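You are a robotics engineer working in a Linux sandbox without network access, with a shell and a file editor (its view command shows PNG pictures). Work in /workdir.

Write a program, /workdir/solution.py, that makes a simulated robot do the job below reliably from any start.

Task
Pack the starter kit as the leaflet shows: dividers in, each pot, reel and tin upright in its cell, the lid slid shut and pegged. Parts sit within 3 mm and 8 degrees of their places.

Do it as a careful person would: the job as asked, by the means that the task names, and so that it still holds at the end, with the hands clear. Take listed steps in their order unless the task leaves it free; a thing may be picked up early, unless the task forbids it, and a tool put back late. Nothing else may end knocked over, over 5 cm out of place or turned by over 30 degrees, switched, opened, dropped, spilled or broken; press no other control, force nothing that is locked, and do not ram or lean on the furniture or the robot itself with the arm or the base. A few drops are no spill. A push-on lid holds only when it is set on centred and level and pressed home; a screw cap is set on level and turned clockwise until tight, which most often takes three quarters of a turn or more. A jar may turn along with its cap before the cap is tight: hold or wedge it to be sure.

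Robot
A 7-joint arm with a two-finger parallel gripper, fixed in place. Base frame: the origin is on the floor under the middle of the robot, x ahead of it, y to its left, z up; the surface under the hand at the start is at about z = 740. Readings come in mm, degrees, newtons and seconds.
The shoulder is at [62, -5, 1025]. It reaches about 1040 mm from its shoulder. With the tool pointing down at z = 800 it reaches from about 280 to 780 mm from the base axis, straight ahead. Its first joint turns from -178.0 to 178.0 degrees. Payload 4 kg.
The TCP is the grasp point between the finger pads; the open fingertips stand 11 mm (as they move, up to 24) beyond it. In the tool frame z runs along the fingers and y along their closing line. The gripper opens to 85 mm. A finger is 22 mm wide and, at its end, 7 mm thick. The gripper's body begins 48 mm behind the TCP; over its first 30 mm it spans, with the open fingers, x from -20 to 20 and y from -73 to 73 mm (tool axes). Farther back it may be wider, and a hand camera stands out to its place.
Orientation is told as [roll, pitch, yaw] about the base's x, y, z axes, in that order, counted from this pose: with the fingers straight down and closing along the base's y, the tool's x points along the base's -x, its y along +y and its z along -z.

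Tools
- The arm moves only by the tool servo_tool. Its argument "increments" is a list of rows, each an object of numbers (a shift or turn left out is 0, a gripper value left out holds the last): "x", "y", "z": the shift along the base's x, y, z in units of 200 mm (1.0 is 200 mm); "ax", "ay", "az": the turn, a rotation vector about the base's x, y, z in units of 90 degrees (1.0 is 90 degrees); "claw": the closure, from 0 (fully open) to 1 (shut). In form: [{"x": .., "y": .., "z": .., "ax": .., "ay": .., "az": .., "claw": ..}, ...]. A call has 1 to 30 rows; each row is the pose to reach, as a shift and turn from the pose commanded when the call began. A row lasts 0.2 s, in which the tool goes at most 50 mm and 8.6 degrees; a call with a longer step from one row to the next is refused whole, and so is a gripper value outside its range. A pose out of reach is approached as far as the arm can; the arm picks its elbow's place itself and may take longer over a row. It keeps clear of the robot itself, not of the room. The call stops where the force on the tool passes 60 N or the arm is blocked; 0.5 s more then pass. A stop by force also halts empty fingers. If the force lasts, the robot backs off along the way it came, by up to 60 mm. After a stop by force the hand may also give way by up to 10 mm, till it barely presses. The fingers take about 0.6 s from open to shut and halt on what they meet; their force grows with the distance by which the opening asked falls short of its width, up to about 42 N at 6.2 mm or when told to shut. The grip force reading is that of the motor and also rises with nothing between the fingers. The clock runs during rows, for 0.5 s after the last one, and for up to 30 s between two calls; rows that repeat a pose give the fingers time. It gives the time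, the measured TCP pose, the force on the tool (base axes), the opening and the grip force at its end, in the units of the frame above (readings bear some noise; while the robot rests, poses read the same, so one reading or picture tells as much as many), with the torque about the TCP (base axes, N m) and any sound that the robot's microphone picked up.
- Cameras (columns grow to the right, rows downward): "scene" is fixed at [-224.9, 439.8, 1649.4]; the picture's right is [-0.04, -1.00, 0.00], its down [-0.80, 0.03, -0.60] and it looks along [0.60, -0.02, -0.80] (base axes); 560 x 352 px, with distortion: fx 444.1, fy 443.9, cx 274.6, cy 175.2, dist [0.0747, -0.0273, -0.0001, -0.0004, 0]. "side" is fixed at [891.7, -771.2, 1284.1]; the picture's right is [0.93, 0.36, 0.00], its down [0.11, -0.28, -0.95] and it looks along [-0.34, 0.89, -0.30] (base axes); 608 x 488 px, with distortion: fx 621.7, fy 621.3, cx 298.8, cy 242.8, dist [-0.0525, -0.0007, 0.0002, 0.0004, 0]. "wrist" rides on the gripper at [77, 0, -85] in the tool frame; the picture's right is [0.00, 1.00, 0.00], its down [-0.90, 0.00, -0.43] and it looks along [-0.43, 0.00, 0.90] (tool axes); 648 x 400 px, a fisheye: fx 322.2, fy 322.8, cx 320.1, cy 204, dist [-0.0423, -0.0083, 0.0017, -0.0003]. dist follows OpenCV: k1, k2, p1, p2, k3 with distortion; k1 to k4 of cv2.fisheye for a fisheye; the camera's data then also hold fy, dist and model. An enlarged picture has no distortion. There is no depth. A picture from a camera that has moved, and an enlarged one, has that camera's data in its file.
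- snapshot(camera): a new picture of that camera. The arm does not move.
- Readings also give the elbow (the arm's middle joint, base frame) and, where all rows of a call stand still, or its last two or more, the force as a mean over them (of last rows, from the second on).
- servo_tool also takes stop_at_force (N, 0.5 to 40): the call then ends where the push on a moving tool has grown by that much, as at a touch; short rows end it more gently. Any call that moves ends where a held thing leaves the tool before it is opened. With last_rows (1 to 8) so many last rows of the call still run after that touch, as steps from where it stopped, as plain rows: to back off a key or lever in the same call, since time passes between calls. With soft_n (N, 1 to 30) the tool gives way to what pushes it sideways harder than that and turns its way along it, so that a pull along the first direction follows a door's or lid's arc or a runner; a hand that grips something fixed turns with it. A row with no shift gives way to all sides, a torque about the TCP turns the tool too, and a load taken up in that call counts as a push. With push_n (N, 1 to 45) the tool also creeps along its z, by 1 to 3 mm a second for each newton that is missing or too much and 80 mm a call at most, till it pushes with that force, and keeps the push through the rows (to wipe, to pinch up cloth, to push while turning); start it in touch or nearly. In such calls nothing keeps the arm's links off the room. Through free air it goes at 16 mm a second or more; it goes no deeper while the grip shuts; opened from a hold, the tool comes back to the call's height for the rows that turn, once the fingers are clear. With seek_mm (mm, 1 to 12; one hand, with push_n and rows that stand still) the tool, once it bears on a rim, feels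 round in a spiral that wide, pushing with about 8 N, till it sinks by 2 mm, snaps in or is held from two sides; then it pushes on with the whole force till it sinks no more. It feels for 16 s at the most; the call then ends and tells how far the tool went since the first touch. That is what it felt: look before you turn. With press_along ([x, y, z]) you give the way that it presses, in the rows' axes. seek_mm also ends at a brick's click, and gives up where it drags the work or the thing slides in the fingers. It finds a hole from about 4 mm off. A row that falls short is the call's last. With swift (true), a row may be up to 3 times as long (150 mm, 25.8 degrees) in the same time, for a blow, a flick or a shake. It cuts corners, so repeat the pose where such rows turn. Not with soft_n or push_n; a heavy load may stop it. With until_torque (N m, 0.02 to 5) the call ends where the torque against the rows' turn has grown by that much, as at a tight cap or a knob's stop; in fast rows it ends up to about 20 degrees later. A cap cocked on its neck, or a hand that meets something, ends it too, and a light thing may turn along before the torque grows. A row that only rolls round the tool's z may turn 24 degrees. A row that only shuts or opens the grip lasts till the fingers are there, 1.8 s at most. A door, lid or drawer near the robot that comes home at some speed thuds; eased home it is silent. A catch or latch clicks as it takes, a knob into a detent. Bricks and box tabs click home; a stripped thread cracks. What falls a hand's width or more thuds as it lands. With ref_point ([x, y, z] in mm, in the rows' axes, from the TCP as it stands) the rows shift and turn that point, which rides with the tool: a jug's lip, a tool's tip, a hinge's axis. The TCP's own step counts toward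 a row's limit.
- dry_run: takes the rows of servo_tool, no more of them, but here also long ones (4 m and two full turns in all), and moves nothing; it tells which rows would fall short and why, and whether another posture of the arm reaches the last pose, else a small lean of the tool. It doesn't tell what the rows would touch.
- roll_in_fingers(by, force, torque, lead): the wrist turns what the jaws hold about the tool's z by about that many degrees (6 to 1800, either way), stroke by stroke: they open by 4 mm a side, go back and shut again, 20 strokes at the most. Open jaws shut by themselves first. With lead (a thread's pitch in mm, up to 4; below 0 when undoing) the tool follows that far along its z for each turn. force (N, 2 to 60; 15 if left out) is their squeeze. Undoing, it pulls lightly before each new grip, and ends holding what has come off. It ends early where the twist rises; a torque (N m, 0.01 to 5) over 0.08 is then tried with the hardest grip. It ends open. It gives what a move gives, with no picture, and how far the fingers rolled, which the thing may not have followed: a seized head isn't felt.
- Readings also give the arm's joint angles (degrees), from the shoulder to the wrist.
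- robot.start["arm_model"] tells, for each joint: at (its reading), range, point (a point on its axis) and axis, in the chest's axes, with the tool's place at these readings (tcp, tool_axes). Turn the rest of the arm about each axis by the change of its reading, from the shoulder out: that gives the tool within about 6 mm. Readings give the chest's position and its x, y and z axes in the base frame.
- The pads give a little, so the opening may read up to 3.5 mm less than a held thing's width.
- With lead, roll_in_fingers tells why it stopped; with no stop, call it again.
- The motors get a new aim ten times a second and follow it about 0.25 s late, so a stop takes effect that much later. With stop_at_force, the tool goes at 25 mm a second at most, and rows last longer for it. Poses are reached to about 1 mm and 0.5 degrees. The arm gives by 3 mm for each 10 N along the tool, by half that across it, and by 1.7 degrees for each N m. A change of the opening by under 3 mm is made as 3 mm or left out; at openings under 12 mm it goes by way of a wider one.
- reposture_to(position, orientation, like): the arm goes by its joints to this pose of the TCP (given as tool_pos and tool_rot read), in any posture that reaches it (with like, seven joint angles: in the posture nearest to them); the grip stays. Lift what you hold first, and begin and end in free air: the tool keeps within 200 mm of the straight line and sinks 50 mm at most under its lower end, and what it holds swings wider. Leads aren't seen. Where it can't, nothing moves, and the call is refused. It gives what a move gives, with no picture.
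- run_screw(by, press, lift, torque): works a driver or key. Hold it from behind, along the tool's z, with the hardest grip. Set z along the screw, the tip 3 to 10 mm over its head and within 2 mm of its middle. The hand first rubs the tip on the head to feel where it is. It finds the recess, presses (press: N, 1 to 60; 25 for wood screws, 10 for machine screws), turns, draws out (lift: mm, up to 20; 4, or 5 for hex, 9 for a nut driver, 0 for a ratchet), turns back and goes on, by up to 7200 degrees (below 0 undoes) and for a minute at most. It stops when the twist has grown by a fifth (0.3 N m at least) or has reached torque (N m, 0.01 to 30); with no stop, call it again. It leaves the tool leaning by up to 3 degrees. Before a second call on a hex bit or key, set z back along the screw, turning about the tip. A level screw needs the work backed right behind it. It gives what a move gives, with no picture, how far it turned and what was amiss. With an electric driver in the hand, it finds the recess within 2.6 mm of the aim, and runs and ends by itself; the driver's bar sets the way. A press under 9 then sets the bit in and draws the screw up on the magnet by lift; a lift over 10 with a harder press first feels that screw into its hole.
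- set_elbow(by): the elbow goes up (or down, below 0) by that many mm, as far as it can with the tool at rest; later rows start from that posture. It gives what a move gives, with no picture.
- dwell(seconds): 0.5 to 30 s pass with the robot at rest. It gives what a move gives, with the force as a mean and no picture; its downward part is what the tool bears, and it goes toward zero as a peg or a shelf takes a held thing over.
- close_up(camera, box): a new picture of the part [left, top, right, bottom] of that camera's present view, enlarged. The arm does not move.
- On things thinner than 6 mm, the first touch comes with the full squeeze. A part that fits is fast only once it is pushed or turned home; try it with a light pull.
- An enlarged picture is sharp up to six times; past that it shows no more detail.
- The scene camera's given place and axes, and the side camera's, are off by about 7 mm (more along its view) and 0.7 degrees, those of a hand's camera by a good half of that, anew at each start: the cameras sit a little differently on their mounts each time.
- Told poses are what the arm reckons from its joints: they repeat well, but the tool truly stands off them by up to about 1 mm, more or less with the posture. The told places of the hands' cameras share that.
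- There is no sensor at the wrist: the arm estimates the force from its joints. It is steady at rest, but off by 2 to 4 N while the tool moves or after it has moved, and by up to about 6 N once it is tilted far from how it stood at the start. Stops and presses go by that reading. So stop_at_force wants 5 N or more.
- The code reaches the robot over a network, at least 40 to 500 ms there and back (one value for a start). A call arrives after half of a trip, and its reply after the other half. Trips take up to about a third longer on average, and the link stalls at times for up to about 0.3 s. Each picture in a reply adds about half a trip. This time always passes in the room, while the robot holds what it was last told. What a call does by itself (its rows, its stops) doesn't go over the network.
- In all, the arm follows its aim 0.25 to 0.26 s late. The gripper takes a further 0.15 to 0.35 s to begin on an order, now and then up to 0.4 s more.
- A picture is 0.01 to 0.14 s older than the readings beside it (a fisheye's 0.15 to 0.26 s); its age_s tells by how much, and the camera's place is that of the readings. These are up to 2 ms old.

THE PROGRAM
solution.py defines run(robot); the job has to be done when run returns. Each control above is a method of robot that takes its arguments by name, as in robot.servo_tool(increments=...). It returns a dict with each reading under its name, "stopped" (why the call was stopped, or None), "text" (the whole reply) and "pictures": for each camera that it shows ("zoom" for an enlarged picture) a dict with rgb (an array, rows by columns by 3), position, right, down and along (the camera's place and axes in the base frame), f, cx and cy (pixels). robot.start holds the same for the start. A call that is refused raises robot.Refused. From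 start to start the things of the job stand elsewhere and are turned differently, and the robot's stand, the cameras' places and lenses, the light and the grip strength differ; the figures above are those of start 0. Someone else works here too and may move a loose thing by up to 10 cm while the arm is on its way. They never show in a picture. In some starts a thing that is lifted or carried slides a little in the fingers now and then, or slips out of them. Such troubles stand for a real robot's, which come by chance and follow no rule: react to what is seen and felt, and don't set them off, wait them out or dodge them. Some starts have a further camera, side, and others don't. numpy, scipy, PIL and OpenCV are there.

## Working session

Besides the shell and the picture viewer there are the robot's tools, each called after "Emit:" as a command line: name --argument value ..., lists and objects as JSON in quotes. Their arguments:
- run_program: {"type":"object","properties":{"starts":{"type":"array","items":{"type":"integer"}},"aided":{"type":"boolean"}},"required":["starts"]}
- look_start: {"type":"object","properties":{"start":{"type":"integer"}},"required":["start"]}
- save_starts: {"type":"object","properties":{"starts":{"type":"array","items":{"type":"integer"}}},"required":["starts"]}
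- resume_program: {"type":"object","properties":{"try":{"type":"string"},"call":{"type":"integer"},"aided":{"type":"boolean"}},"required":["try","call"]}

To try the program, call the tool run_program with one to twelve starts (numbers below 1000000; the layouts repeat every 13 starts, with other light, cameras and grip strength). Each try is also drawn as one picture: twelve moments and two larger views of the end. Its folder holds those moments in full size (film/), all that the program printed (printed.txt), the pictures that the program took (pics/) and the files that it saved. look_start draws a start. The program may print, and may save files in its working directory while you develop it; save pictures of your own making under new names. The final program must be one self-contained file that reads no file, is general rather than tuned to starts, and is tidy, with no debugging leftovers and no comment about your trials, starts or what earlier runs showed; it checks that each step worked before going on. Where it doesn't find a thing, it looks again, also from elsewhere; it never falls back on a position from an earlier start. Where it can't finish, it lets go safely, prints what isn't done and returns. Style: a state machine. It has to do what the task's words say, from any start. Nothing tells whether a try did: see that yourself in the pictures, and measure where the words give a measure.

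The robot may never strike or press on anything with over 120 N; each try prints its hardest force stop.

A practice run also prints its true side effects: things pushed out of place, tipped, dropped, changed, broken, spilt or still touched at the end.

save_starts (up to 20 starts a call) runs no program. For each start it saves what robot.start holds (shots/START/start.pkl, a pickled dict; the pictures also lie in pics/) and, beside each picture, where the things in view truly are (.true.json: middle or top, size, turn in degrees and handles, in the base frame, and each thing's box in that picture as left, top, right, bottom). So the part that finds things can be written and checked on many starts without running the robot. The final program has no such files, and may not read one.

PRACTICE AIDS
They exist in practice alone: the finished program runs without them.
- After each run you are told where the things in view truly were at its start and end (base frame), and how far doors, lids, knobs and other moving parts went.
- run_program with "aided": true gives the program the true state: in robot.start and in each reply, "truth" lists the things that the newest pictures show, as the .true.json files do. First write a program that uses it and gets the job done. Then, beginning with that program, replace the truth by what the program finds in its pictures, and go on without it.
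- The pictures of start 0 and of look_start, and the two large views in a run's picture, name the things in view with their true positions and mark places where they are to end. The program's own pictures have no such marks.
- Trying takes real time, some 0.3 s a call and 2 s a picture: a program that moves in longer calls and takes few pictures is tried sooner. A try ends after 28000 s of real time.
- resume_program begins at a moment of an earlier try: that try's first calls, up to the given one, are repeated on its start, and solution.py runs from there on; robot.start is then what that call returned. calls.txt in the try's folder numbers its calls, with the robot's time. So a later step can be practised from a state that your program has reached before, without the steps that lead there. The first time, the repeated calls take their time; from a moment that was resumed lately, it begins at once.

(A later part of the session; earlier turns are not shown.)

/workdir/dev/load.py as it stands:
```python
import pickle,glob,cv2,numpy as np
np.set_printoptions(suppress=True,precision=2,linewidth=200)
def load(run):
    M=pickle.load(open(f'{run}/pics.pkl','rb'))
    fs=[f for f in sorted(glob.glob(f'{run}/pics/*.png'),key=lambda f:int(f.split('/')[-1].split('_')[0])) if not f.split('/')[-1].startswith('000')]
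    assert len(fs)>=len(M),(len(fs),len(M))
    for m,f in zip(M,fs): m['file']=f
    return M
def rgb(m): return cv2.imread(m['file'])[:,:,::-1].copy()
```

```bash
cd /workdir && cat src/e_shapes* && cat dev/t25.py
```

```text
# ---------------------------------------------------------------- the parts

def outline(solid, eye, change, crease=None, spacing=4.0):
    """The edges round a cuboid as seen from the eye; with crease also those within its outline."""
    rows, corners = [], np.array([solid.low, solid.high])
    for (a, b, c), high_b, high_c in itertools.product(((0, 1, 2), (1, 0, 2), (2, 0, 1)), (0, 1), (0, 1)):
        ends = corners.copy()
        ends[:, b], ends[:, c] = corners[high_b, b], corners[high_c, c]
        faces = [np.eye(3)[b] * (2 * high_b - 1), np.eye(3)[c] * (2 * high_c - 1)]
        shown = [face for face in faces if face @ (eye - ends[0]) > 0]
        hidden = [face for face in faces if face @ (eye - ends[0]) <= 0]
        gap = min(spacing, (ends[1, a] - ends[0, a]) / 5)
        if len(shown) == 1:
            rows.append(edge(*ends, hidden[0], change, gap))
        elif len(shown) == 2 and crease is not None and shown[1][2] > 0:
            rows.append(edge(*ends, shown[0], crease, gap))
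    return rows


def round_outline(radius, low, high, eye, change):
    """The outline of a cylinder about z as seen from the eye."""
    rows = []
    for z, outer in ((low, eye[2] < low), (high, eye[2] > high)):
        rim = ring(z * Z, radius, change, 48)
        facing = (rim[:, 6:9] * (eye - rim[:, :3])).sum(1) > 0
        rows.append(rim[facing != outer])
    if np.hypot(*eye[:2]) > 1.3 * radius:
        spread = np.degrees(np.arccos(radius / np.hypot(*eye[:2])))
        for out in (direction(heading(eye) + spread), direction(heading(eye) - spread)):
            rows.append(edge(radius * out + low * Z, radius * out + high * Z, out, change, 2.0))
    return rows


# A way to hold a part: the hand's pose in the part's frame, the width that it grips, its opening before,
# how much higher it may stay, and how the part moves as the fingers shut.
Grip = collections.namedtuple("Grip", "cost pose width opening rise gives", defaults=(1.5, Pose()))

# A way to put a part down: its pose over a spot of the table, and that of the hand which takes it up next.
Rest = collections.namedtuple("Rest", "cost pose then", defaults=(None,))


class Box:
    """Origin on the table under its middle; x points to the open end with the peg hole."""
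    RIM, LEDGE, FLOOR = 63.0, 52.0, 8.0
    HOLE = np.array([110.5, 0.0, LEDGE])
    OUTSIDE = Solid((-121.5, -61, 0), (121.5, 61, RIM))
    solids = [Solid((-121.5, 52, 0), (95.5, 61, RIM)), Solid((-121.5, -61, 0), (95.5, -52, RIM)),
              Solid((90, 56, 0), (121.5, 61, RIM)), Solid((90, -61, 0), (121.5, -56, RIM)),
              Solid((-121.5, -61, 0), (-116.5, 61, RIM)), Solid((-121.5, -61, 0), (-112.5, 61, LEDGE)),
              Solid((99.5, -61, 0), (121.5, 61, LEDGE))]

    @classmethod
    def edges(cls, eye):
        rows = [edge((-121.5, -58, cls.RIM), (-121.5, 58, cls.RIM), -X, GREENER if eye[0] > -121 else DARKER),
                edge((-116.5, -50, cls.RIM), (-116.5, 50, cls.RIM), X, DARKER, 8),
                edge((-112.5, -50, cls.LEDGE), (-112.5, 50, cls.LEDGE), X, DARKER),
                edge((99.5, -50, cls.LEDGE), (99.5, 50, cls.LEDGE), -X, DARKER),
                edge((121.5, -53, cls.LEDGE), (121.5, 53, cls.LEDGE), X, GREENER if eye[0] < 121 else DARKER)]
        for side in (1, -1):
            rows.append(edge((-113, side * 52, cls.RIM), (92, side * 52, cls.RIM), -side * Y, DARKER, 6))
            rows.append(edge((-118, side * 61, cls.RIM), (118, side * 61, cls.RIM), side * Y,
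                             GREENER if side * eye[1] < 64 else DARKER))
            if side * eye[1] > 70:
                rows.append(edge((-118, side * 61, 0), (118, side * 61, 0), side * Y, GREENER, 8))
        return np.vstack(rows)


class Rack:
    """Origin on the table under its middle; x runs along its slots."""
    solids = [Solid((-40, -70, 0), (40, 70, 5))]
    FILLED = Solid((-54, -70, 0), (54, 70, 33))
    slots = [Pose((0, y, 5)) for y in (-54, -18, 18, 54)]

    @classmethod
    def edges(cls, eye):
        return np.vstack(outline(cls.solids[0], eye, LIGHTER))


class Divider:
    """Origin in the middle of its lower edge; x runs along it. The long one has notches on top, a short one below."""
    HEIGHT = 28.0
    centre, colour, distance = 14 * Z, "brown", 220

    def __init__(self, length, notches=(), change=GREENER):
        self.length, self.notches, self.change = length, notches, change
        self.bulk = self.solids = [Solid((-length / 2, -2, 0), (length / 2, 2, self.HEIGHT))]

    def over_wood(self):
        return Divider(self.length, self.notches, ANY)

    def edges(self, eye):
        rows = np.vstack(outline(self.bulk[0], eye, self.change, self.change))
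        for x in self.notches:
            rows = rows[(np.abs(rows[:, 0] - x) > 6) | (rows[:, 2] < 20)]
        return rows

    def grips(self):
        """By its faces, from above or below; if it leans the fingers may right it. Or flat, by its edges."""
        places = [x for x in (0, 17, -17, 35, -35, 60, -60, 88, -88) if abs(x) < self.length / 2 - 14]
        for x, yaw, tilt in itertools.product(places, (0, 180), (0, 30, -30)):
            cost = abs(x) / 20 + abs(tilt) / 15
            faces = pinch((x, 0, 9.5 + abs(tilt) / 6), yaw, tilt, 4, 0)
            for (more, side), lean in itertools.product(((0, Pose()), (17, Pose(2 * self.centre, turn(180 * X)))), (0, 20, -20)):
                yield Grip(cost + more + abs(lean) / 5, side @ faces, 4, 16 + 0.7 * abs(lean), 6,
                           side @ Pose(R=turn(lean * X)) @ side.inv())
            for side, opening in itertools.product((90, -90), (42, 34)):
                edges = Pose(self.centre, turn(side * X)) @ pinch((x, 0, -2), yaw, tilt, self.HEIGHT, 0)
                yield Grip(cost + 24 - opening / 8, edges, self.HEIGHT, opening, 3.5 + abs(tilt) / 5)

    def rests(self):
        """Upright. Or flat on top of a pot, where the fingers can get round it. Or aslant, to topple over."""
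        yield Rest(0, Pose())
        for side in (1, -1):
            lying = Pose(42 * Z, turn(side * 90 * X)) @ Pose(-self.centre)
            for x, yaw in itertools.product((35, -35), (0, 180)):
                yield Rest(2, lying, lying @ Pose(R=turn(-side * 20 * X)) @ pinch((x, 0, 9.5), yaw, 0, 4, 0))
            yield Rest(8, Pose(14 * Z, turn(side * 150 * X)) @ Pose(-self.centre))


class Round:
    """What pots and the peg share: they are gripped across their axis and turned in quarter turns."""
    TILTS = ((0, -40, 4.4), (0, 50, -3.7), (0, 0, 0), (3, -125, 2.5), (3.5, 130, -2.5), (6, 90, 0), (6, -90, 0), (10, 180, 0))
    solids, distance = [], 170

    def grips(self):
        width = 2 * self.radius
        for spin, (cost, tilt, offset), z, play in itertools.product(spins(15), self.TILTS, self.waists, (16, 8, 4)):
            yield Grip(cost + abs(z - self.waists[0]) / 8 + (16 - play) / 3, pinch(z * Z, 0, tilt, width, 3, offset),
                       width, width + play, self.radius / 4, spin)

    def rests(self):
        for end in ENDS:
            lying = Pose(self.radius * Z, turn(90 * Y)) @ end @ Pose(-self.centre)
            yield Rest(4, lying, pinch(self.radius * Z, 0, 50, 2 * self.radius, 3))
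        yield Rest(10, Pose(self.height * Z, turn(180 * X)))


class Rim:
    """The edge round a pot's top: all that shows of it in its cell."""
    solids = []

    def __init__(self, radius, height, change):
        self.rows = ring(height * Z, radius, change, 48)

    def edges(self, eye):
        return self.rows


class Pot(Round):
    """A pot, reel or tin. Origin in the middle of its foot."""
    radius, waists, centre = 19.0, (20.0, 7.0, 32.0), 20 * Z

    def __init__(self, name):
        self.is_reel, self.is_tin = "reel" in name, "tin" in name
        self.colour, self.height = ("white", 38.0) if self.is_tin else (name.split()[0], 40.0)
        self.rounding = 0.0 if self.is_reel else 1.3
        self.bulk = [Column(self.radius, self.height)]
        self.tops = [Rim(self.radius, self.height - self.rounding, ANY)] + [Rim(17.8, self.height, DARKER)] * self.is_tin

    def edges(self, eye):
        return np.vstack(round_outline(self.radius, self.rounding, self.height - self.rounding, eye, ANY))

    def grips(self):
        """Lying in a cell, it offers only its ends or its upper third."""
        yield from super().grips()
        for spin, tilt in itertools.product(spins(15), (90, -90)):
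            ends = pinch(self.height / 2 * Z, 0, 90, self.height, 0) @ level((0, 0, 0), tilt)
            yield Grip(6, ends, self.height, self.height + 7, 12, spin)
            for cost, opening in ((10, 42), (13, 35)):
                yield Grip(cost, pinch(self.centre, 0, tilt, 33, -9.5), 33, opening, 2.5, spin)

    def rests(self):
        yield Rest(0, Pose())
        yield from super().rests()


class Lid:
    """Origin in the middle of its underside; x points to the end with the ring."""
    NOSE, HALF_WIDTH = -119.0, 55.5
    RING = np.array([108.0, 0.0, 4.0])
    KNOB = pinch((0, 0, 6), 0, 0, 14, 0)
    centre, colour, distance = 14 * Z, "brown", 260
    solids = [Solid((-24, -6.3, 4), (24, 6.3, 22.5))]
    bulk = [Solid((NOSE, -HALF_WIDTH, 0), (-NOSE, HALF_WIDTH, 5)), Solid((-25, -7, 4), (25, 7, 24))]

    def edges(self, eye):
        rows = outline(self.solids[0], eye, GREENER) + [ring(self.RING, 7, BLUER, 16)]
        for inset, change in ((0, LIGHTER), (2.8, DARKER)):
            nose, tail, side = -113 + inset, 119 - inset, 54.5 - inset
            rows += [edge((nose, -50, 4), (nose, 50, 4), -X, change),
                     edge((tail, -50, 4), (tail, 50, 4), X, change),
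                     edge((-108, side, 4), (114, side, 4), Y, change),
                     edge((-108, -side, 4), (114, -side, 4), -Y, change)]
        return np.vstack(rows)

    def grips(self):
        """By its knob, across it or end to end; the fingers may turn it a little as they shut."""
        for x, yaw, tilt, skew in itertools.product((0, 12, -12), range(0, 360, 90), range(0, 60, 5), (0, 8, -8)):
            width = 50 if yaw % 180 else 14
            if width == 14 or not x:
                pose = tips_above(pinch((x, 0, 12), yaw, tilt, width, 6), width, 5.5)
                yield Grip(tilt / 20 + abs(x) / 6 + abs(skew) / 3 + width / 25, pose, width, width + 24,
                           gives=level((0, 0, 0), skew))

    def rests(self):
        return [Rest(0, Pose(), end @ self.KNOB) for end in ENDS]


class Peg(Round):
    """Origin on the tip of its shaft; z runs to its head."""
    radius, waists, height = 8.0, (22.5,), 32.0
    centre, colour = 25 * Z, "brass"
    bulk = [Column(3, 18), Column(radius, 14, Pose(18 * Z))]

    def edges(self, eye):
        return np.vstack(round_outline(self.radius, 18, 30.8, eye, BLUER) + round_outline(3, 1.5, 17, eye, ANY))


class Part:
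    """A thing to pack. home is its place in the box, pose where it was last seen (None if lost).

    A part is in doubt if it may have fallen over; lost_at is where to look for it first.
    """

    def __init__(self, name, shape, home):
        self.name, self.shape, self.home = name, shape, home
        self.pose = self.lost_at = None
        self.packed = self.in_doubt = False

    @property
    def centre(self):
        return self.pose(self.shape.centre)

    def doubt(self):
        self.in_doubt = True
        self.lost_at = self.lost_at if self.pose is None else self.centre


def kit_parts():
    """The parts and their places, in the order of the leaflet."""
    parts = [Part("long divider", Divider(211, (-54, 0, 54)), level((-6.5, 0, Box.FLOOR)))]
    parts += [Part("short divider", Divider(103), level((x, 0, Box.FLOOR), 90)) for x in (-60.5, -6.5, 47.5)]
    rows = {27: ("purple pot", "green pot", "yellow pot", "red pot"),
            -27: ("clasp tin", "blue reel", "white reel", "pink pot")}
    parts += [Part(name, Pot(name), level((x, y, Box.FLOOR)))
              for y, names in rows.items() for x, name in zip((74.5, 20.5, -33.5, -87.5), names)]
    return parts + [Part("lid", Lid(), level((2.5, 0, Box.LEDGE))), Part("peg", Peg(), level(Box.HOLE - 14 * Z))]
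exec(open('/workdir/dev/t20.py').read().split("if __name__")[0])
def ecases(rs):
    for r in rs:
        M,vw=opened(r); CK=cks(r)
        for n,c in CK.items():
            if c.get('place') is not None:
                ms=[m for m in M if m['n']<=n][-4:]; sc=c['scene']
                for p in sc.parts: p.shape=next(q.shape for q in kit_parts() if q.name==p.name)
                yield r,ms,[vw(m) for m in ms],sc,c['part'],c['place']
def allcases(rs):
    for r in rs: yield from (cases([r]) if int(r.split('/')[-1][:3])<22 else ecases([r]))
if sys.argv[0].endswith('t25.py'):
    out=[]; found={}
    for r,ms,V,sc,part,lost in allcases(sys.argv[1:]):
        for p in sc.parts:
            if (r,sc.parts.index(p)) in found and int(r.split('/')[-1][:3])<22: p.pose=found[r,sc.parts.index(p)]
        h=Hunt(sc,part,V); merit,Q=h.find(lost); found[r,sc.parts.index(part)]=Q
        out.append((r,ms,sc,part,merit,Q))
    pickle.dump(out,open('/tmp/found.pkl','wb'))
```

```bash
cd /workdir && cat dev/t20.py dev/t24.py dev/lib.py dev/ed.py; ls /tmp/found.pkl
```

```text
exec(open('/workdir/dev/lib.py').read())
import sys,time,types
mod=sys.modules['__main__']
class U(pickle.Unpickler):
    def find_class(s,m,n): return globals()[n] if 'run_path' in m else super().find_class(m,n)
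import io
def cks(r): return {n:U(io.BytesIO(b)).load() for n,b in pickle.load(open(r+'/ck.pkl','rb')).items()}
def cases(rs):
    for r in rs:
        M,vw=opened(r); CK=cks(r); D=[m for m in M if m['tag'].startswith('drop')]
        for k in range(0,len(D)-3,4):
            ms=D[k:k+4]; c=CK[ms[-1]['n']]; sc=c['scene']; part=c['part']
            for p in sc.parts: p.shape=next(q.shape for q in kit_parts() if q.name==p.name)
            lost=np.array(re.findall(r'dropped \w+ ?\w* \[([^\]]*)\]',open(r+'/log.txt').read())[k//4].split(),float)
            yield r,ms,[vw(m) for m in ms],sc,part,lost
def crop(v,im,c,size,px=230):
    p=v.project(c); s=int(size*v.focal/np.linalg.norm(v.camera.p-c))
    return cv2.resize(cv2.getRectSubPix(im,(2*s,2*s),(float(p[0]),float(p[1]))),(px,px),interpolation=cv2.INTER_AREA)
if __name__=='__main__' and sys.argv[0].endswith('t20.py'):
    ims=[]; found={}
    for r,ms,V,sc,part,lost in cases(sys.argv[1:]):
        for p in sc.parts:
            if (r,sc.parts.index(p)) in found: p.pose=found[r,sc.parts.index(p)]
        t0=time.time(); h=Hunt(sc,part,V); S=h.seeds(lost,400,4); t1=time.time(); P,col=h.climb(S); t2=time.time()
        if P is None: print(r,part.name,'none'); continue
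        shape=part.shape.over_wood() if isinstance(part.shape,Divider) else part.shape
        Q,sh=fit(shape,P,V,ANY_WAY,reach=2.5,solids=sc.walls()); found[r,sc.parts.index(part)]=Q
        ts=[t for t in ms[-1]['truth'] if part.name.split()[0] in t['name']]; t=min(ts,key=lambda t:np.linalg.norm(Q(shape.centre)-t['centre']))
        print(r[-2:],part.name,len(S),'%.1f %.1fs'%(t1-t0,t2-t1),'col %.2f share %.2f'%(col,sh),(P(shape.centre)-t['centre']).round(1),(Q(shape.centre)-t['centre']).round(1),'tilt %.0f %.0f true %d'%(angle_between(P.R[:,2],Z),angle_between(Q.R[:,2],Z),t['tilt']),'z',t['centre'][2])
        ims.append(crop(V[1],draw(V[1],shape,Q,sc.walls(),gain=1.4),Q(shape.centre),shape.length*.65 if isinstance(shape,Divider) else 40))
    sheet(ims,6)
exec(open('/workdir/dev/t20.py').read().split("if __name__")[0])
ims=[]
for r,ms,V,sc,part,lost in cases(sys.argv[1:]):
    ts=[t for t in ms[-1]['truth'] if part.name.split()[0] in t['name']]; t=ts[0]
    for k in (1,3):
        im=crop(V[k],np.clip(255*(V[k].raw[:,:,::-1]/255.*1.3)**0.8,0,255).astype(np.uint8),np.array(t['centre']),34,150)
        cv2.putText(im,'%s %d'%(part.name[:6],t['tilt']),(2,12),0,.45,(255,255,255)); ims.append(im)
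sheet(ims,8)
import glob as _g
from scipy.optimize import least_squares
for _f in sorted(_g.glob("/workdir/src/[a-g]_*.py")): exec(compile("".join(l if not l.endswith("  #D\n") else "\n" for l in open(_f)),_f,"exec"))
exec(open('/workdir/dev/load.py').read())
def hand(m): return Pose(m['tool_pos'],Rotation.from_euler('xyz',m['tool_rot'],degrees=True).as_matrix()@FINGERS_DOWN)
def view(m,col=None,mount=None):
    v=View(dict(m['pic'],rgb=rgb(m)),hand(m),m['width']); v.raw=rgb(m); v.m=m
    if col is not None: v.balance(col)
    if mount is not None: v.correct(mount)
    return v
def tru(m,name,k=0): return [t for t in m['truth'] if name in t['name']][k]
def tpose(t): return level([*t['centre'][:2],t['foot_top_z'][0]],t['yaw'])
def draw(v,shape,pose,solids=(),im=None,gain=1.0):
    im=np.clip(255*(v.raw[:,:,::-1]/255.*gain)**0.8,0,255).astype(np.uint8).copy() if im is None else im
    s=Sighting(v,shape,pose,1.2,solids)
    if len(s.places):
        off,w=s.match(0.5)
        for p,o,k in zip(s.pixels,off,w):
            good=k>0.5 and abs(o)<0.3*s.scale+0.7
            cv2.circle(im,(int(p[0]*16),int(p[1]*16)),16,(255,255,0) if good else (255,0,255),-1,cv2.LINE_AA,4)
    return im
def sheet(ims,cols,sc=1,out='/workdir/v/m.png'):
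    ims=[cv2.resize(i,None,fx=sc,fy=sc,interpolation=cv2.INTER_AREA if sc<1 else cv2.INTER_CUBIC) for i in ims]
    H=max(i.shape[0] for i in ims);W=max(i.shape[1] for i in ims);M=np.zeros(((len(ims)+cols-1)//cols*H,cols*W,3),np.uint8)
    for k,i in enumerate(ims): M[k//cols*H:k//cols*H+i.shape[0],k%cols*W:k%cols*W+i.shape[1]]=i
    cv2.imwrite(out,M)
class Geo:
    """regress edge offsets on outward and z shifts per edge group"""
    def __init__(s): s.d={}
    def add(s,v,shape,P,key,solids=()):
        g=Sighting(v,shape,P,1.5,solids)
        if not len(g.places): return
        off,w=g.match(0.7)
        a=((v.project(P(g.places+0.1*g.rows[:,6:9]))-g.pixels)*g.normals).sum(1)*10/g.scale
        b=((v.project(P(g.places+0.1*Z))-g.pixels)*g.normals).sum(1)*10/g.scale
        for row,o,k,aa,bb in zip(g.rows,off/g.scale,w,a,b): s.d.setdefault(key(row),[]).append((o,k,aa,bb))
    def show(s):
        for k,v in sorted(s.d.items(),key=str):
            v=np.array(v); g=v[v[:,1]>.5]
            if len(g)<10: print(k,len(v),'few'); continue
            x=least_squares(lambda x:np.r_[g[:,2:]@x-g[:,0],x[1]*.2],[0,0],loss='cauchy',f_scale=.2)
            print(k,len(v),'found %.2f'%(len(g)/len(v)),'med %.2f'%np.median(g[:,0]),'out,dz',x.x,'res %.2f'%np.median(np.abs(x.fun)))
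def linekey(row): return ('x %.1f z %.1f'%(row[0],row[2]) if abs(row[6])>.99 else 'y %.1f z %.1f'%(row[1],row[2]) if abs(row[7])>.99 else 'ring z %.1f'%row[2])+' c%.1f'%row[9]
def survey(r,k=0,cal=True):
    M=load(r); S=[m for m in M if m['tag']=='survey']; col=np.median(np.vstack([view(m).table_colour() for m in S[:4]]),0)
    mount=np.zeros(6)
    if cal:
        import re
        for l in open(r+'/log.txt'):
            g=re.search(r'calib \[([^\]]*)\]',l)
            if g: mount=np.array(g.group(1).split(),float)
    T={}
    for m in S[4*k:4*k+4]:
        for t in m['truth']: T[(t['name'],tuple(t['centre']))]=t
    return [view(m,col,mount) for m in S[4*k:4*k+4]],list(T.values())
import re
def mount_of(r):
    mt=np.zeros(6)
    for l in open(r+'/log.txt'):
        g=re.search(r'calib \[([^\]]*)\]',l)
        if g: mt=np.array(g.group(1).split(),float)
    return mt
def opened(r):
    M=load(r); col=np.median(np.vstack([view(m).table_colour() for m in M[:7 if int(r.split("/")[-1][:3])>22 else 5]]),0); mt=mount_of(r)
    return M,lambda m:view(m,col,mt)
def sub(path, old, new, count=1):
    path='/workdir/src/'+path if '/' not in path else path
    s=open(path).read(); assert old in s, (path, old); open(path,'w').write(s.replace(old,new,count))
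def between(path, a, b, new):
    path='/workdir/src/'+path if '/' not in path else path
    s=open(path).read(); i=s.index(a); j=s.index(b,i) if b else len(s); open(path,'w').write(s[:i]+new+s[j:])
/tmp/found.pkl
```

```bash
cd /workdir && cat src/c_arm.py src/h_hand.py
```

```text
# ---------------------------------------------------------------- the arm

UPPER_ARM, FOREARM, WRIST_TO_TCP = 421.0, 314.0, 310.0
FULL_OPENING = 85.0
OUT_OF_REACH = "out of reach"


def tip_length(opening):
    """How far the fingertips stand beyond the TCP."""
    return float(np.sqrt(57.2 ** 2 - (opening / 2 - 5.5) ** 2) - 32.7)


def pinch(point, yaw, tilt, width, depth, offset=0.0):
    """The hand's pose with its pads on the point, depth behind their tips and offset from their middle."""
    return Pose(point, hand_axes(yaw, tilt)) @ Pose((offset, 0, depth - tip_length(width)))


def tips_above(pose, opening, z):
    """The hand's pose, raised as far as needed to keep the fingertips above z."""
    corners = [(x, y * (opening / 2 + 7.5), tip_length(opening)) for x in (-11, 11) for y in (-1, 1)]
    return pose.raised(max(0.0, z - pose(corners)[:, 2].min()))


def slant(pose):
    """The cost of holding the hand like this: it is best with its fingers down and their closing line level."""
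    lean = angle_between(pose.R[:, 2], -Z)
    return np.inf if lean > 73 else lean / 20 + abs(angle_between(pose.R[:, 1], Z) - 90) / 8


class Arm:
    """Moves the arm by servo_tool and keeps its last readings."""

    def __init__(self, robot):
        self.robot = robot
        model = robot.start["arm_model"]
        self.shoulder = np.array(robot.start["chest position"]) + [*model["point"][0][:2], 0.0]
        self.read(robot.start)
        self.aim = self.pose

    def read(self, reply):
        axes = Rotation.from_euler("xyz", reply["tool_rot"], degrees=True).as_matrix()
        self.pose = Pose(reply["tool_pos"], axes @ FINGERS_DOWN)
        self.joints = np.array(reply["joint angles"])
        self.width = reply["width"]
        self.force = np.array(reply["force"])
        self.stopped = reply["stopped"]

    def azimuth(self, p):
        return heading(p - self.shoulder)

    def radius(self, p):
        return float(np.hypot(*(p - self.shoulder)[:2]))

    def around(self, radius, azimuth, z):
        return np.array([*(self.shoulder + radius * direction(azimuth))[:2], z])

    def posture(self, pose):
        """Shoulder-to-wrist distance, wrist bend and last joint's angle, with the elbow up."""
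        along = pose.R[:, 2]
        span = pose.p - WRIST_TO_TCP * along - self.shoulder
        reach = np.linalg.norm(span)
        cosine = (UPPER_ARM ** 2 + reach ** 2 - FOREARM ** 2) / (2 * UPPER_ARM * reach)
        lift = np.degrees(np.arccos(np.clip(cosine, -1, 1)))
        elbow = UPPER_ARM * turn(lift * unit(np.cross(span, Z))) @ unit(span)
        hinge = unit(np.cross(along, span - elbow))
        spin = np.degrees(np.arctan2(np.cross(pose.R[:, 1], hinge) @ along, pose.R[:, 1] @ hinge))
        return reach, angle_between(span - elbow, along), spin

    def reaches(self, pose):
        reach, bend, spin = self.posture(pose)
        return 270 < reach < 722 and 18 < bend < 110 and abs(spin) < 158

    def strain(self, pose):
        """0 for an easy pose, about 1.5 at the edge of what the arm reaches."""
        reach, bend, spin = self.posture(pose)
        return max(0, (340 - reach) / 45, (reach - 700) / 15, (45 - bend) / 13, (bend - 95) / 10,
                   (abs(spin) - 128) / 20)

    def route(self, start, goal, polar=False):
        """The way from start to goal as a function of 0..1; the last joint keeps off its stop."""
        leans = [turn_vector(swing(-Z, pose.R[:, 2])) for pose in (start, goal)]
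        yaws = [heading((turn(-lean) @ pose.R @ FINGERS_DOWN)[:, 0])
                for lean, pose in zip(leans, (start, goal))]
        sweep = wrap(self.azimuth(goal.p) - self.azimuth(start.p))
        expected = self.posture(goal)[2] - self.posture(start)[2] + sweep
        twist = wrap(yaws[1] - yaws[0])
        if abs(twist) > 20:
            twist = expected + wrap(twist - expected)

        def pose_at(s):
            p = start.p + s * (goal.p - start.p)
            if polar:
                p = self.around((1 - s) * self.radius(start.p) + s * self.radius(goal.p),
                                self.azimuth(start.p) + s * sweep, p[2])
            return Pose(p, turn((1 - s) * leans[0] + s * leans[1]) @ hand_axes(yaws[0] + s * twist))
        return pose_at

    def steps(self, start, goal, step, polar=False):
        """Poses from start to goal, at most step apart, eased in and out on longer ways."""
        pose_at = self.route(start, goal, polar)
        probes = [pose_at(s) for s in np.linspace(0, 1, 9)]
        rows = 8 * max(max(np.linalg.norm(b.p - a.p) / step,
                           np.linalg.norm(turn_vector(b.R @ a.R.T)) / min(7.5, step))
                       for a, b in zip(probes, probes[1:]))
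        weights = np.ones(int(rows) + 1)
        if step > 10 and rows > 1:
            weights = np.r_[0.4, weights, 0.4]
        return [pose_at(s) for s in np.cumsum(weights) / weights.sum()]

    def follow(self, poses, opening=None, **options):
        """Runs through the poses. True if it was not stopped."""
        for chunk in np.array_split(np.arange(len(poses)), (len(poses) + 29) // 30):
            rows = []
            for index in chunk:
                shift = (poses[index].p - self.aim.p) / 200
                twist = turn_vector(poses[index].R @ self.aim.R.T) / 90
                rows.append(dict(zip(("x", "y", "z", "ax", "ay", "az"), map(float, [*shift, *twist]))))
                if opening is not None:
                    rows[-1]["claw"] = float(np.clip(1 - opening / FULL_OPENING, 0, 1))
            reply = self.robot.servo_tool(increments=rows, **options)
            self.read(reply)
            if OUT_OF_REACH in reply["text"] and self.misses(poses[chunk[-1]], 2, 1):
                self.stopped = self.stopped or OUT_OF_REACH
                print('reach', [line for line in reply["text"].split("\n") if OUT_OF_REACH in line][0][-130:])  #D
            if self.stopped:
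                self.aim = self.pose
                return False
            self.aim = poses[chunk[-1]]
        return True

    def line(self, *goals, step=30.0, **options):
        """Goes through the goals in straight lines. True if it was not stopped."""
        poses = [self.aim]
        for goal in goals:
            poses += self.steps(poses[-1], goal, step)
        return self.follow(poses[1:], **options)

    def misses(self, goal, shift, twist):
        return (np.linalg.norm(self.pose.p - goal.p) > shift
                or np.linalg.norm(turn_vector(self.pose.R @ goal.R.T)) > twist)

    def settle(self):
        """In free air the arm stands close to its aim: keeps the remembered aim from drifting."""
        miss = self.pose.p - self.aim.p
        twist = turn_vector(self.pose.R @ self.aim.R.T)
        share = 1.0 if self.misses(self.aim, 2.5, 1.5) else 0.25
        self.aim = Pose(self.aim.p + share * miss, turn(share * twist) @ self.aim.R)

    def open_to(self, opening):
        self.follow([self.aim], opening=opening)

    def raise_elbow(self):
        self.read(self.robot.set_elbow(by=300))

    def unwind(self):
        """Turns the hand on the spot till the last joint is mid-range."""
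        twists = np.linspace(0, self.joints[6], 2 + int(abs(self.joints[6]) / 7.5))
        self.follow([self.aim @ level((0, 0, 0), twist) for twist in twists[1:]])

    def twisted(self):
        """Has the elbow swung out, or the wrist bent the other way?"""
        return abs(self.joints[2]) > 25 or self.joints[5] < 0

    def straighten(self):
        """High in free air: brings the joints back to their plain posture."""
        angles = Rotation.from_matrix(self.aim.R @ FINGERS_DOWN).as_euler("xyz", degrees=True)
        plain = [self.azimuth(self.aim.p), 10, 0, 90, 0, 60, 0]
        try:
            self.read(self.robot.reposture_to(position=self.aim.p.tolist(), orientation=angles.tolist(), like=plain))
            self.aim = self.pose
            print('repostured', self.joints)  #D
        except self.robot.Refused:
            print('reposture refused', self.joints, traceback.format_exc()[-300:])  #D
            self.raise_elbow()


# ---------------------------------------------------------------- moving, looking and gripping

CRUISE = 865.0
WIDE = (124, 0, 524, 300)
NEAR = (144, 0, 504, 300)


class Hand:
    """The arm with its camera, in the scene: moves that keep clear, looks and grips."""

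    def __init__(self, robot, scene):
        self.robot, self.scene, self.arm = robot, scene, Arm(robot)
        self.mount = np.zeros(6)
        self.table_colour = None
        self.held = self.held_width = self.grip = None

    def picture(self, window=NEAR):
        reply = self.robot.close_up(camera="wrist", box=list(window))
        view = View(reply["pictures"]["zoom"], self.arm.pose, self.arm.width)
        view.correct(self.mount)
        if self.table_colour is not None:
            view.balance(self.table_colour)
        return view

    def balls(self, opening):
        balls = hand_balls(opening)
        return balls if self.held is None else np.vstack([balls, bulk_balls(self.held.shape.bulk, self.grip)])

    def rank(self, options, opening, but=(), want=8.0, least=1.0):
        """Takes options of (cost, hand poses, anything more), adds costs for tight room and awkward reach,
        and sorts them. Those that can't be taken are left out."""
        options = [option for option in options if all(self.arm.reaches(pose) for pose in option[1])]
        if not options:
            return []
        poses = [pose for option in options for pose in option[1]]
        gaps = clearance(poses, hand_balls(opening), self.scene.obstacles([self.held, *but]))
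        present = self.arm.posture(self.arm.aim)[2]
        ranked = [(cost + max(0, want - gap) + max(map(self.arm.strain, poses))
                   + abs(self.arm.posture(poses[0])[2] - present) / 300, poses, *more)
                  for (cost, poses, *more), gap in zip(options, gaps.reshape(len(options), -1).min(1))
                  if gap >= least]
        return sorted(ranked, key=lambda option: option[0])

    def choose(self, what, options, opening, **rules):
        ranked = self.rank(options, opening, **rules)
        if not ranked:
            raise Trouble(f"no room or reach to {what}")
        return ranked[0][1:]

    def lifted(self, pose, height):
        """The pose at this height or above, drawn in as far as the arm's reach asks."""
        pose = pose.at_height(max(height, pose.p[2]))
        while self.arm.posture(pose)[0] > 724 and self.arm.radius(pose.p) > 300:
            pose = pose.shifted(-4 * direction(self.arm.azimuth(pose.p)))
        return pose

    def way_to(self, goal, opening, height, step):
        """The lowest way across that keeps clear of all known things, as poses from over the hand to over the goal."""
        arm = self.arm
        balls = self.balls(max(arm.width, opening or 0))
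        bodies = self.scene.obstacles([self.held])
        ways = []
        for rise, radius in itertools.product((0, 30, 80, 160), (None, 560, 460)):
            stops = [self.lifted(pose, height + rise) for pose in (arm.aim, goal)]
            if radius:
                stops[1:1] = [pose.shifted(min(0, radius - arm.radius(pose.p)) * direction(arm.azimuth(pose.p)))
                              for pose in stops]
            across = stops[:1] + [pose for a, b in zip(stops, stops[1:]) for pose in arm.steps(a, b, step, polar=True)]
            gaps = clearance(across[1:], balls, bodies)
            gap = min(gaps.min(), 12) - 5 * any(arm.strain(pose) > 2.4 for pose in across[1:])
            if gap >= min(12, gaps[0] - 1, gaps[-1] - 1) > 5:
                return across
            ways.append((gap, across))
        gap, across = max(ways, key=lambda way: way[0])
        if gap < 2:
            raise Trouble("no free way")
        return across

    def travel(self, goal, opening=None, height=CRUISE, again=True):
        """Goes up, round and down to the goal. If the arm falls short, it straightens out and tries once more."""
        arm = self.arm
        step = 40 if self.held is None else 24
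        first, *across = self.way_to(goal, opening, height, step)
        if opening is not None and np.linalg.norm(first.p - arm.aim.p) > 3:
            self.go(first)
        up, down = arm.steps(arm.aim, first, 0.65 * step), arm.steps(across[-1], goal, 0.65 * step)
        self.must(arm.follow(up + across + down, opening) or arm.stopped == OUT_OF_REACH)
        if arm.twisted():
            if arm.pose.p[2] > 1050:
                arm.straighten()
            else:
                arm.raise_elbow()
        if arm.misses(goal, 5, 3):
            print('short', arm.pose.p - goal.p, turn_vector(arm.pose.R @ goal.R.T), arm.joints, arm.posture(goal))  #D
            arm.aim = arm.pose
            if not again:
                raise Trouble("the arm fell short of its goal")
            self.withdraw()
            if arm.twisted():
                self.travel(self.high_over(arm.azimuth(arm.pose.p)), again=False)
            self.travel(goal, opening, height, again=False)
        arm.settle()

    def high_over(self, azimuth, tilt=22.0):
        return Pose(self.arm.around(465, azimuth, 1100), hand_axes(azimuth - 180, tilt))

    def must(self, arrived):
        self.check_hold()
        if not arrived:
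            raise Trouble(f"stopped on the way: {self.arm.stopped}")

    def check_hold(self):
        if self.held is not None and (self.arm.width < self.held_width - 2.5
                                      or "left the tool" in (self.arm.stopped or "")):
            part, self.held = self.held, None
            part.pose = self.arm.pose @ self.grip
            part.doubt()
            part.pose = None
            raise Trouble(f"the {part.name} slipped out of the fingers")

    def go(self, *goals, step=20.0):
        self.must(self.arm.line(*goals, step=step))

    def feel(self, *goals, force=8.0, step=5.0):
        """Goes through the goals slowly. True if it met something on the way."""
        arrived = self.arm.line(*goals, step=step, stop_at_force=force)
        self.check_hold()
        return not arrived

    def look_at(self, point, distance, opening=None, tilt=10, yaw=None, window=NEAR):
        """Takes a picture of the point, with the hand as near to this tilt and yaw as the arm can."""
        sight = CAMERA(distance * unit(np.array([0, -0.17, 1])))
        options = [(abs(lean - tilt) / 5 + (0 if yaw is None else abs(wrap(turned - yaw)) / 20),
                    [Pose(point - hand_axes(turned, lean) @ sight, hand_axes(turned, lean))])
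                   for turned in range(0, 360, 20) for lean in range(-20, 70, 10)]
        (pose,), = self.choose("look", options, opening or self.arm.width, want=25, least=12)
        self.travel(pose, opening)
        return self.picture(window)

    def take(self, part, grasp, width):
        """From near the grasp: goes to it and grips the part."""
        if self.feel(grasp, force=10, step=8):
            print(' met', (grasp.inv() @ self.arm.pose).p, self.arm.force)  #D
            if np.linalg.norm(self.arm.pose.p - grasp.p) > 4:
                raise Trouble(f"met something on the way to the {part.name}")
            self.go(self.arm.aim.raised(1))
        opening = self.arm.width
        self.arm.open_to(0)
        print('take', part.name, self.arm.width, (grasp.inv() @ self.arm.pose).p)  #D
        if not 0.87 * width - 2 < self.arm.width < width + 2:
            self.arm.open_to(opening)
            raise Trouble(f"the fingers did not close on the {part.name}")
        grip = self.arm.pose.inv() @ part.pose
        self.held, self.held_width = part, self.arm.width
        self.grip = grip.shifted(-grip(part.shape.centre)[1] * Y)

    def measure_grip(self, play):
        """Finds in a picture how the held part sits in the fingers, in case it has slid."""
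        pose, share = locate(self.held.shape, self.arm.pose @ self.grip, [self.picture()], play)
        d = self.grip.inv() @ self.arm.pose.inv() @ pose; print(' in hand', '%.2f' % share, d.p.round(2).tolist(), turn_vector(d.R).round(2).tolist())  #D
        if share < 0.4:
            raise Trouble(f"the {self.held.name} has shifted in the fingers")
        self.grip = self.arm.pose.inv() @ pose

    def rise(self, by, step=10.0):
        """Goes up, as far as the arm reaches."""
        goal = self.lifted(self.arm.aim, self.arm.aim.p[2] + by)
        self.must(self.arm.line(goal, step=step) or self.arm.stopped == OUT_OF_REACH)

    def withdraw(self):
        self.rise(max(40, CRUISE + 60 * (self.held is None) - self.arm.aim.p[2]), step=20)
        self.arm.settle()

    def holding_at(self, pose):
        """The pose of the hand that brings the held part to this pose."""
        return pose @ self.grip.inv()

    def release(self, play):
        part, self.held = self.held, None
        part.pose = self.arm.pose @ self.grip
        self.arm.open_to(self.arm.width + play)

    def set_down(self, pose, play):
        """Carries the held part till the hand is at the pose or the part stands, lets go and rises."""
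        self.travel(self.lifted(pose, pose.p[2] + 20))
        self.feel(pose, force=7)
        if self.arm.pose.p[2] > pose.p[2] + 15:
            self.scene.reserved += [body.placed(pose @ self.grip) for body in self.held.shape.bulk]
            raise Trouble(f"met something where the {self.held.name} was to go")
        self.release(play)
        self.rise(35)

    def press(self, pose, force, start=10.0):
        """Presses down with shut fingers, from start above the pose. Returns how far above it they stay."""
        self.travel(pose.raised(start), opening=0, height=pose.p[2] + 45)
        self.feel(pose.raised(-force / 3 - 3), force=force, step=2)
        height = self.arm.pose.p[2] - pose.p[2]
        print('press', height, self.arm.force, self.arm.stopped)  #D
        self.rise(45 - height, step=20)
        return height
```

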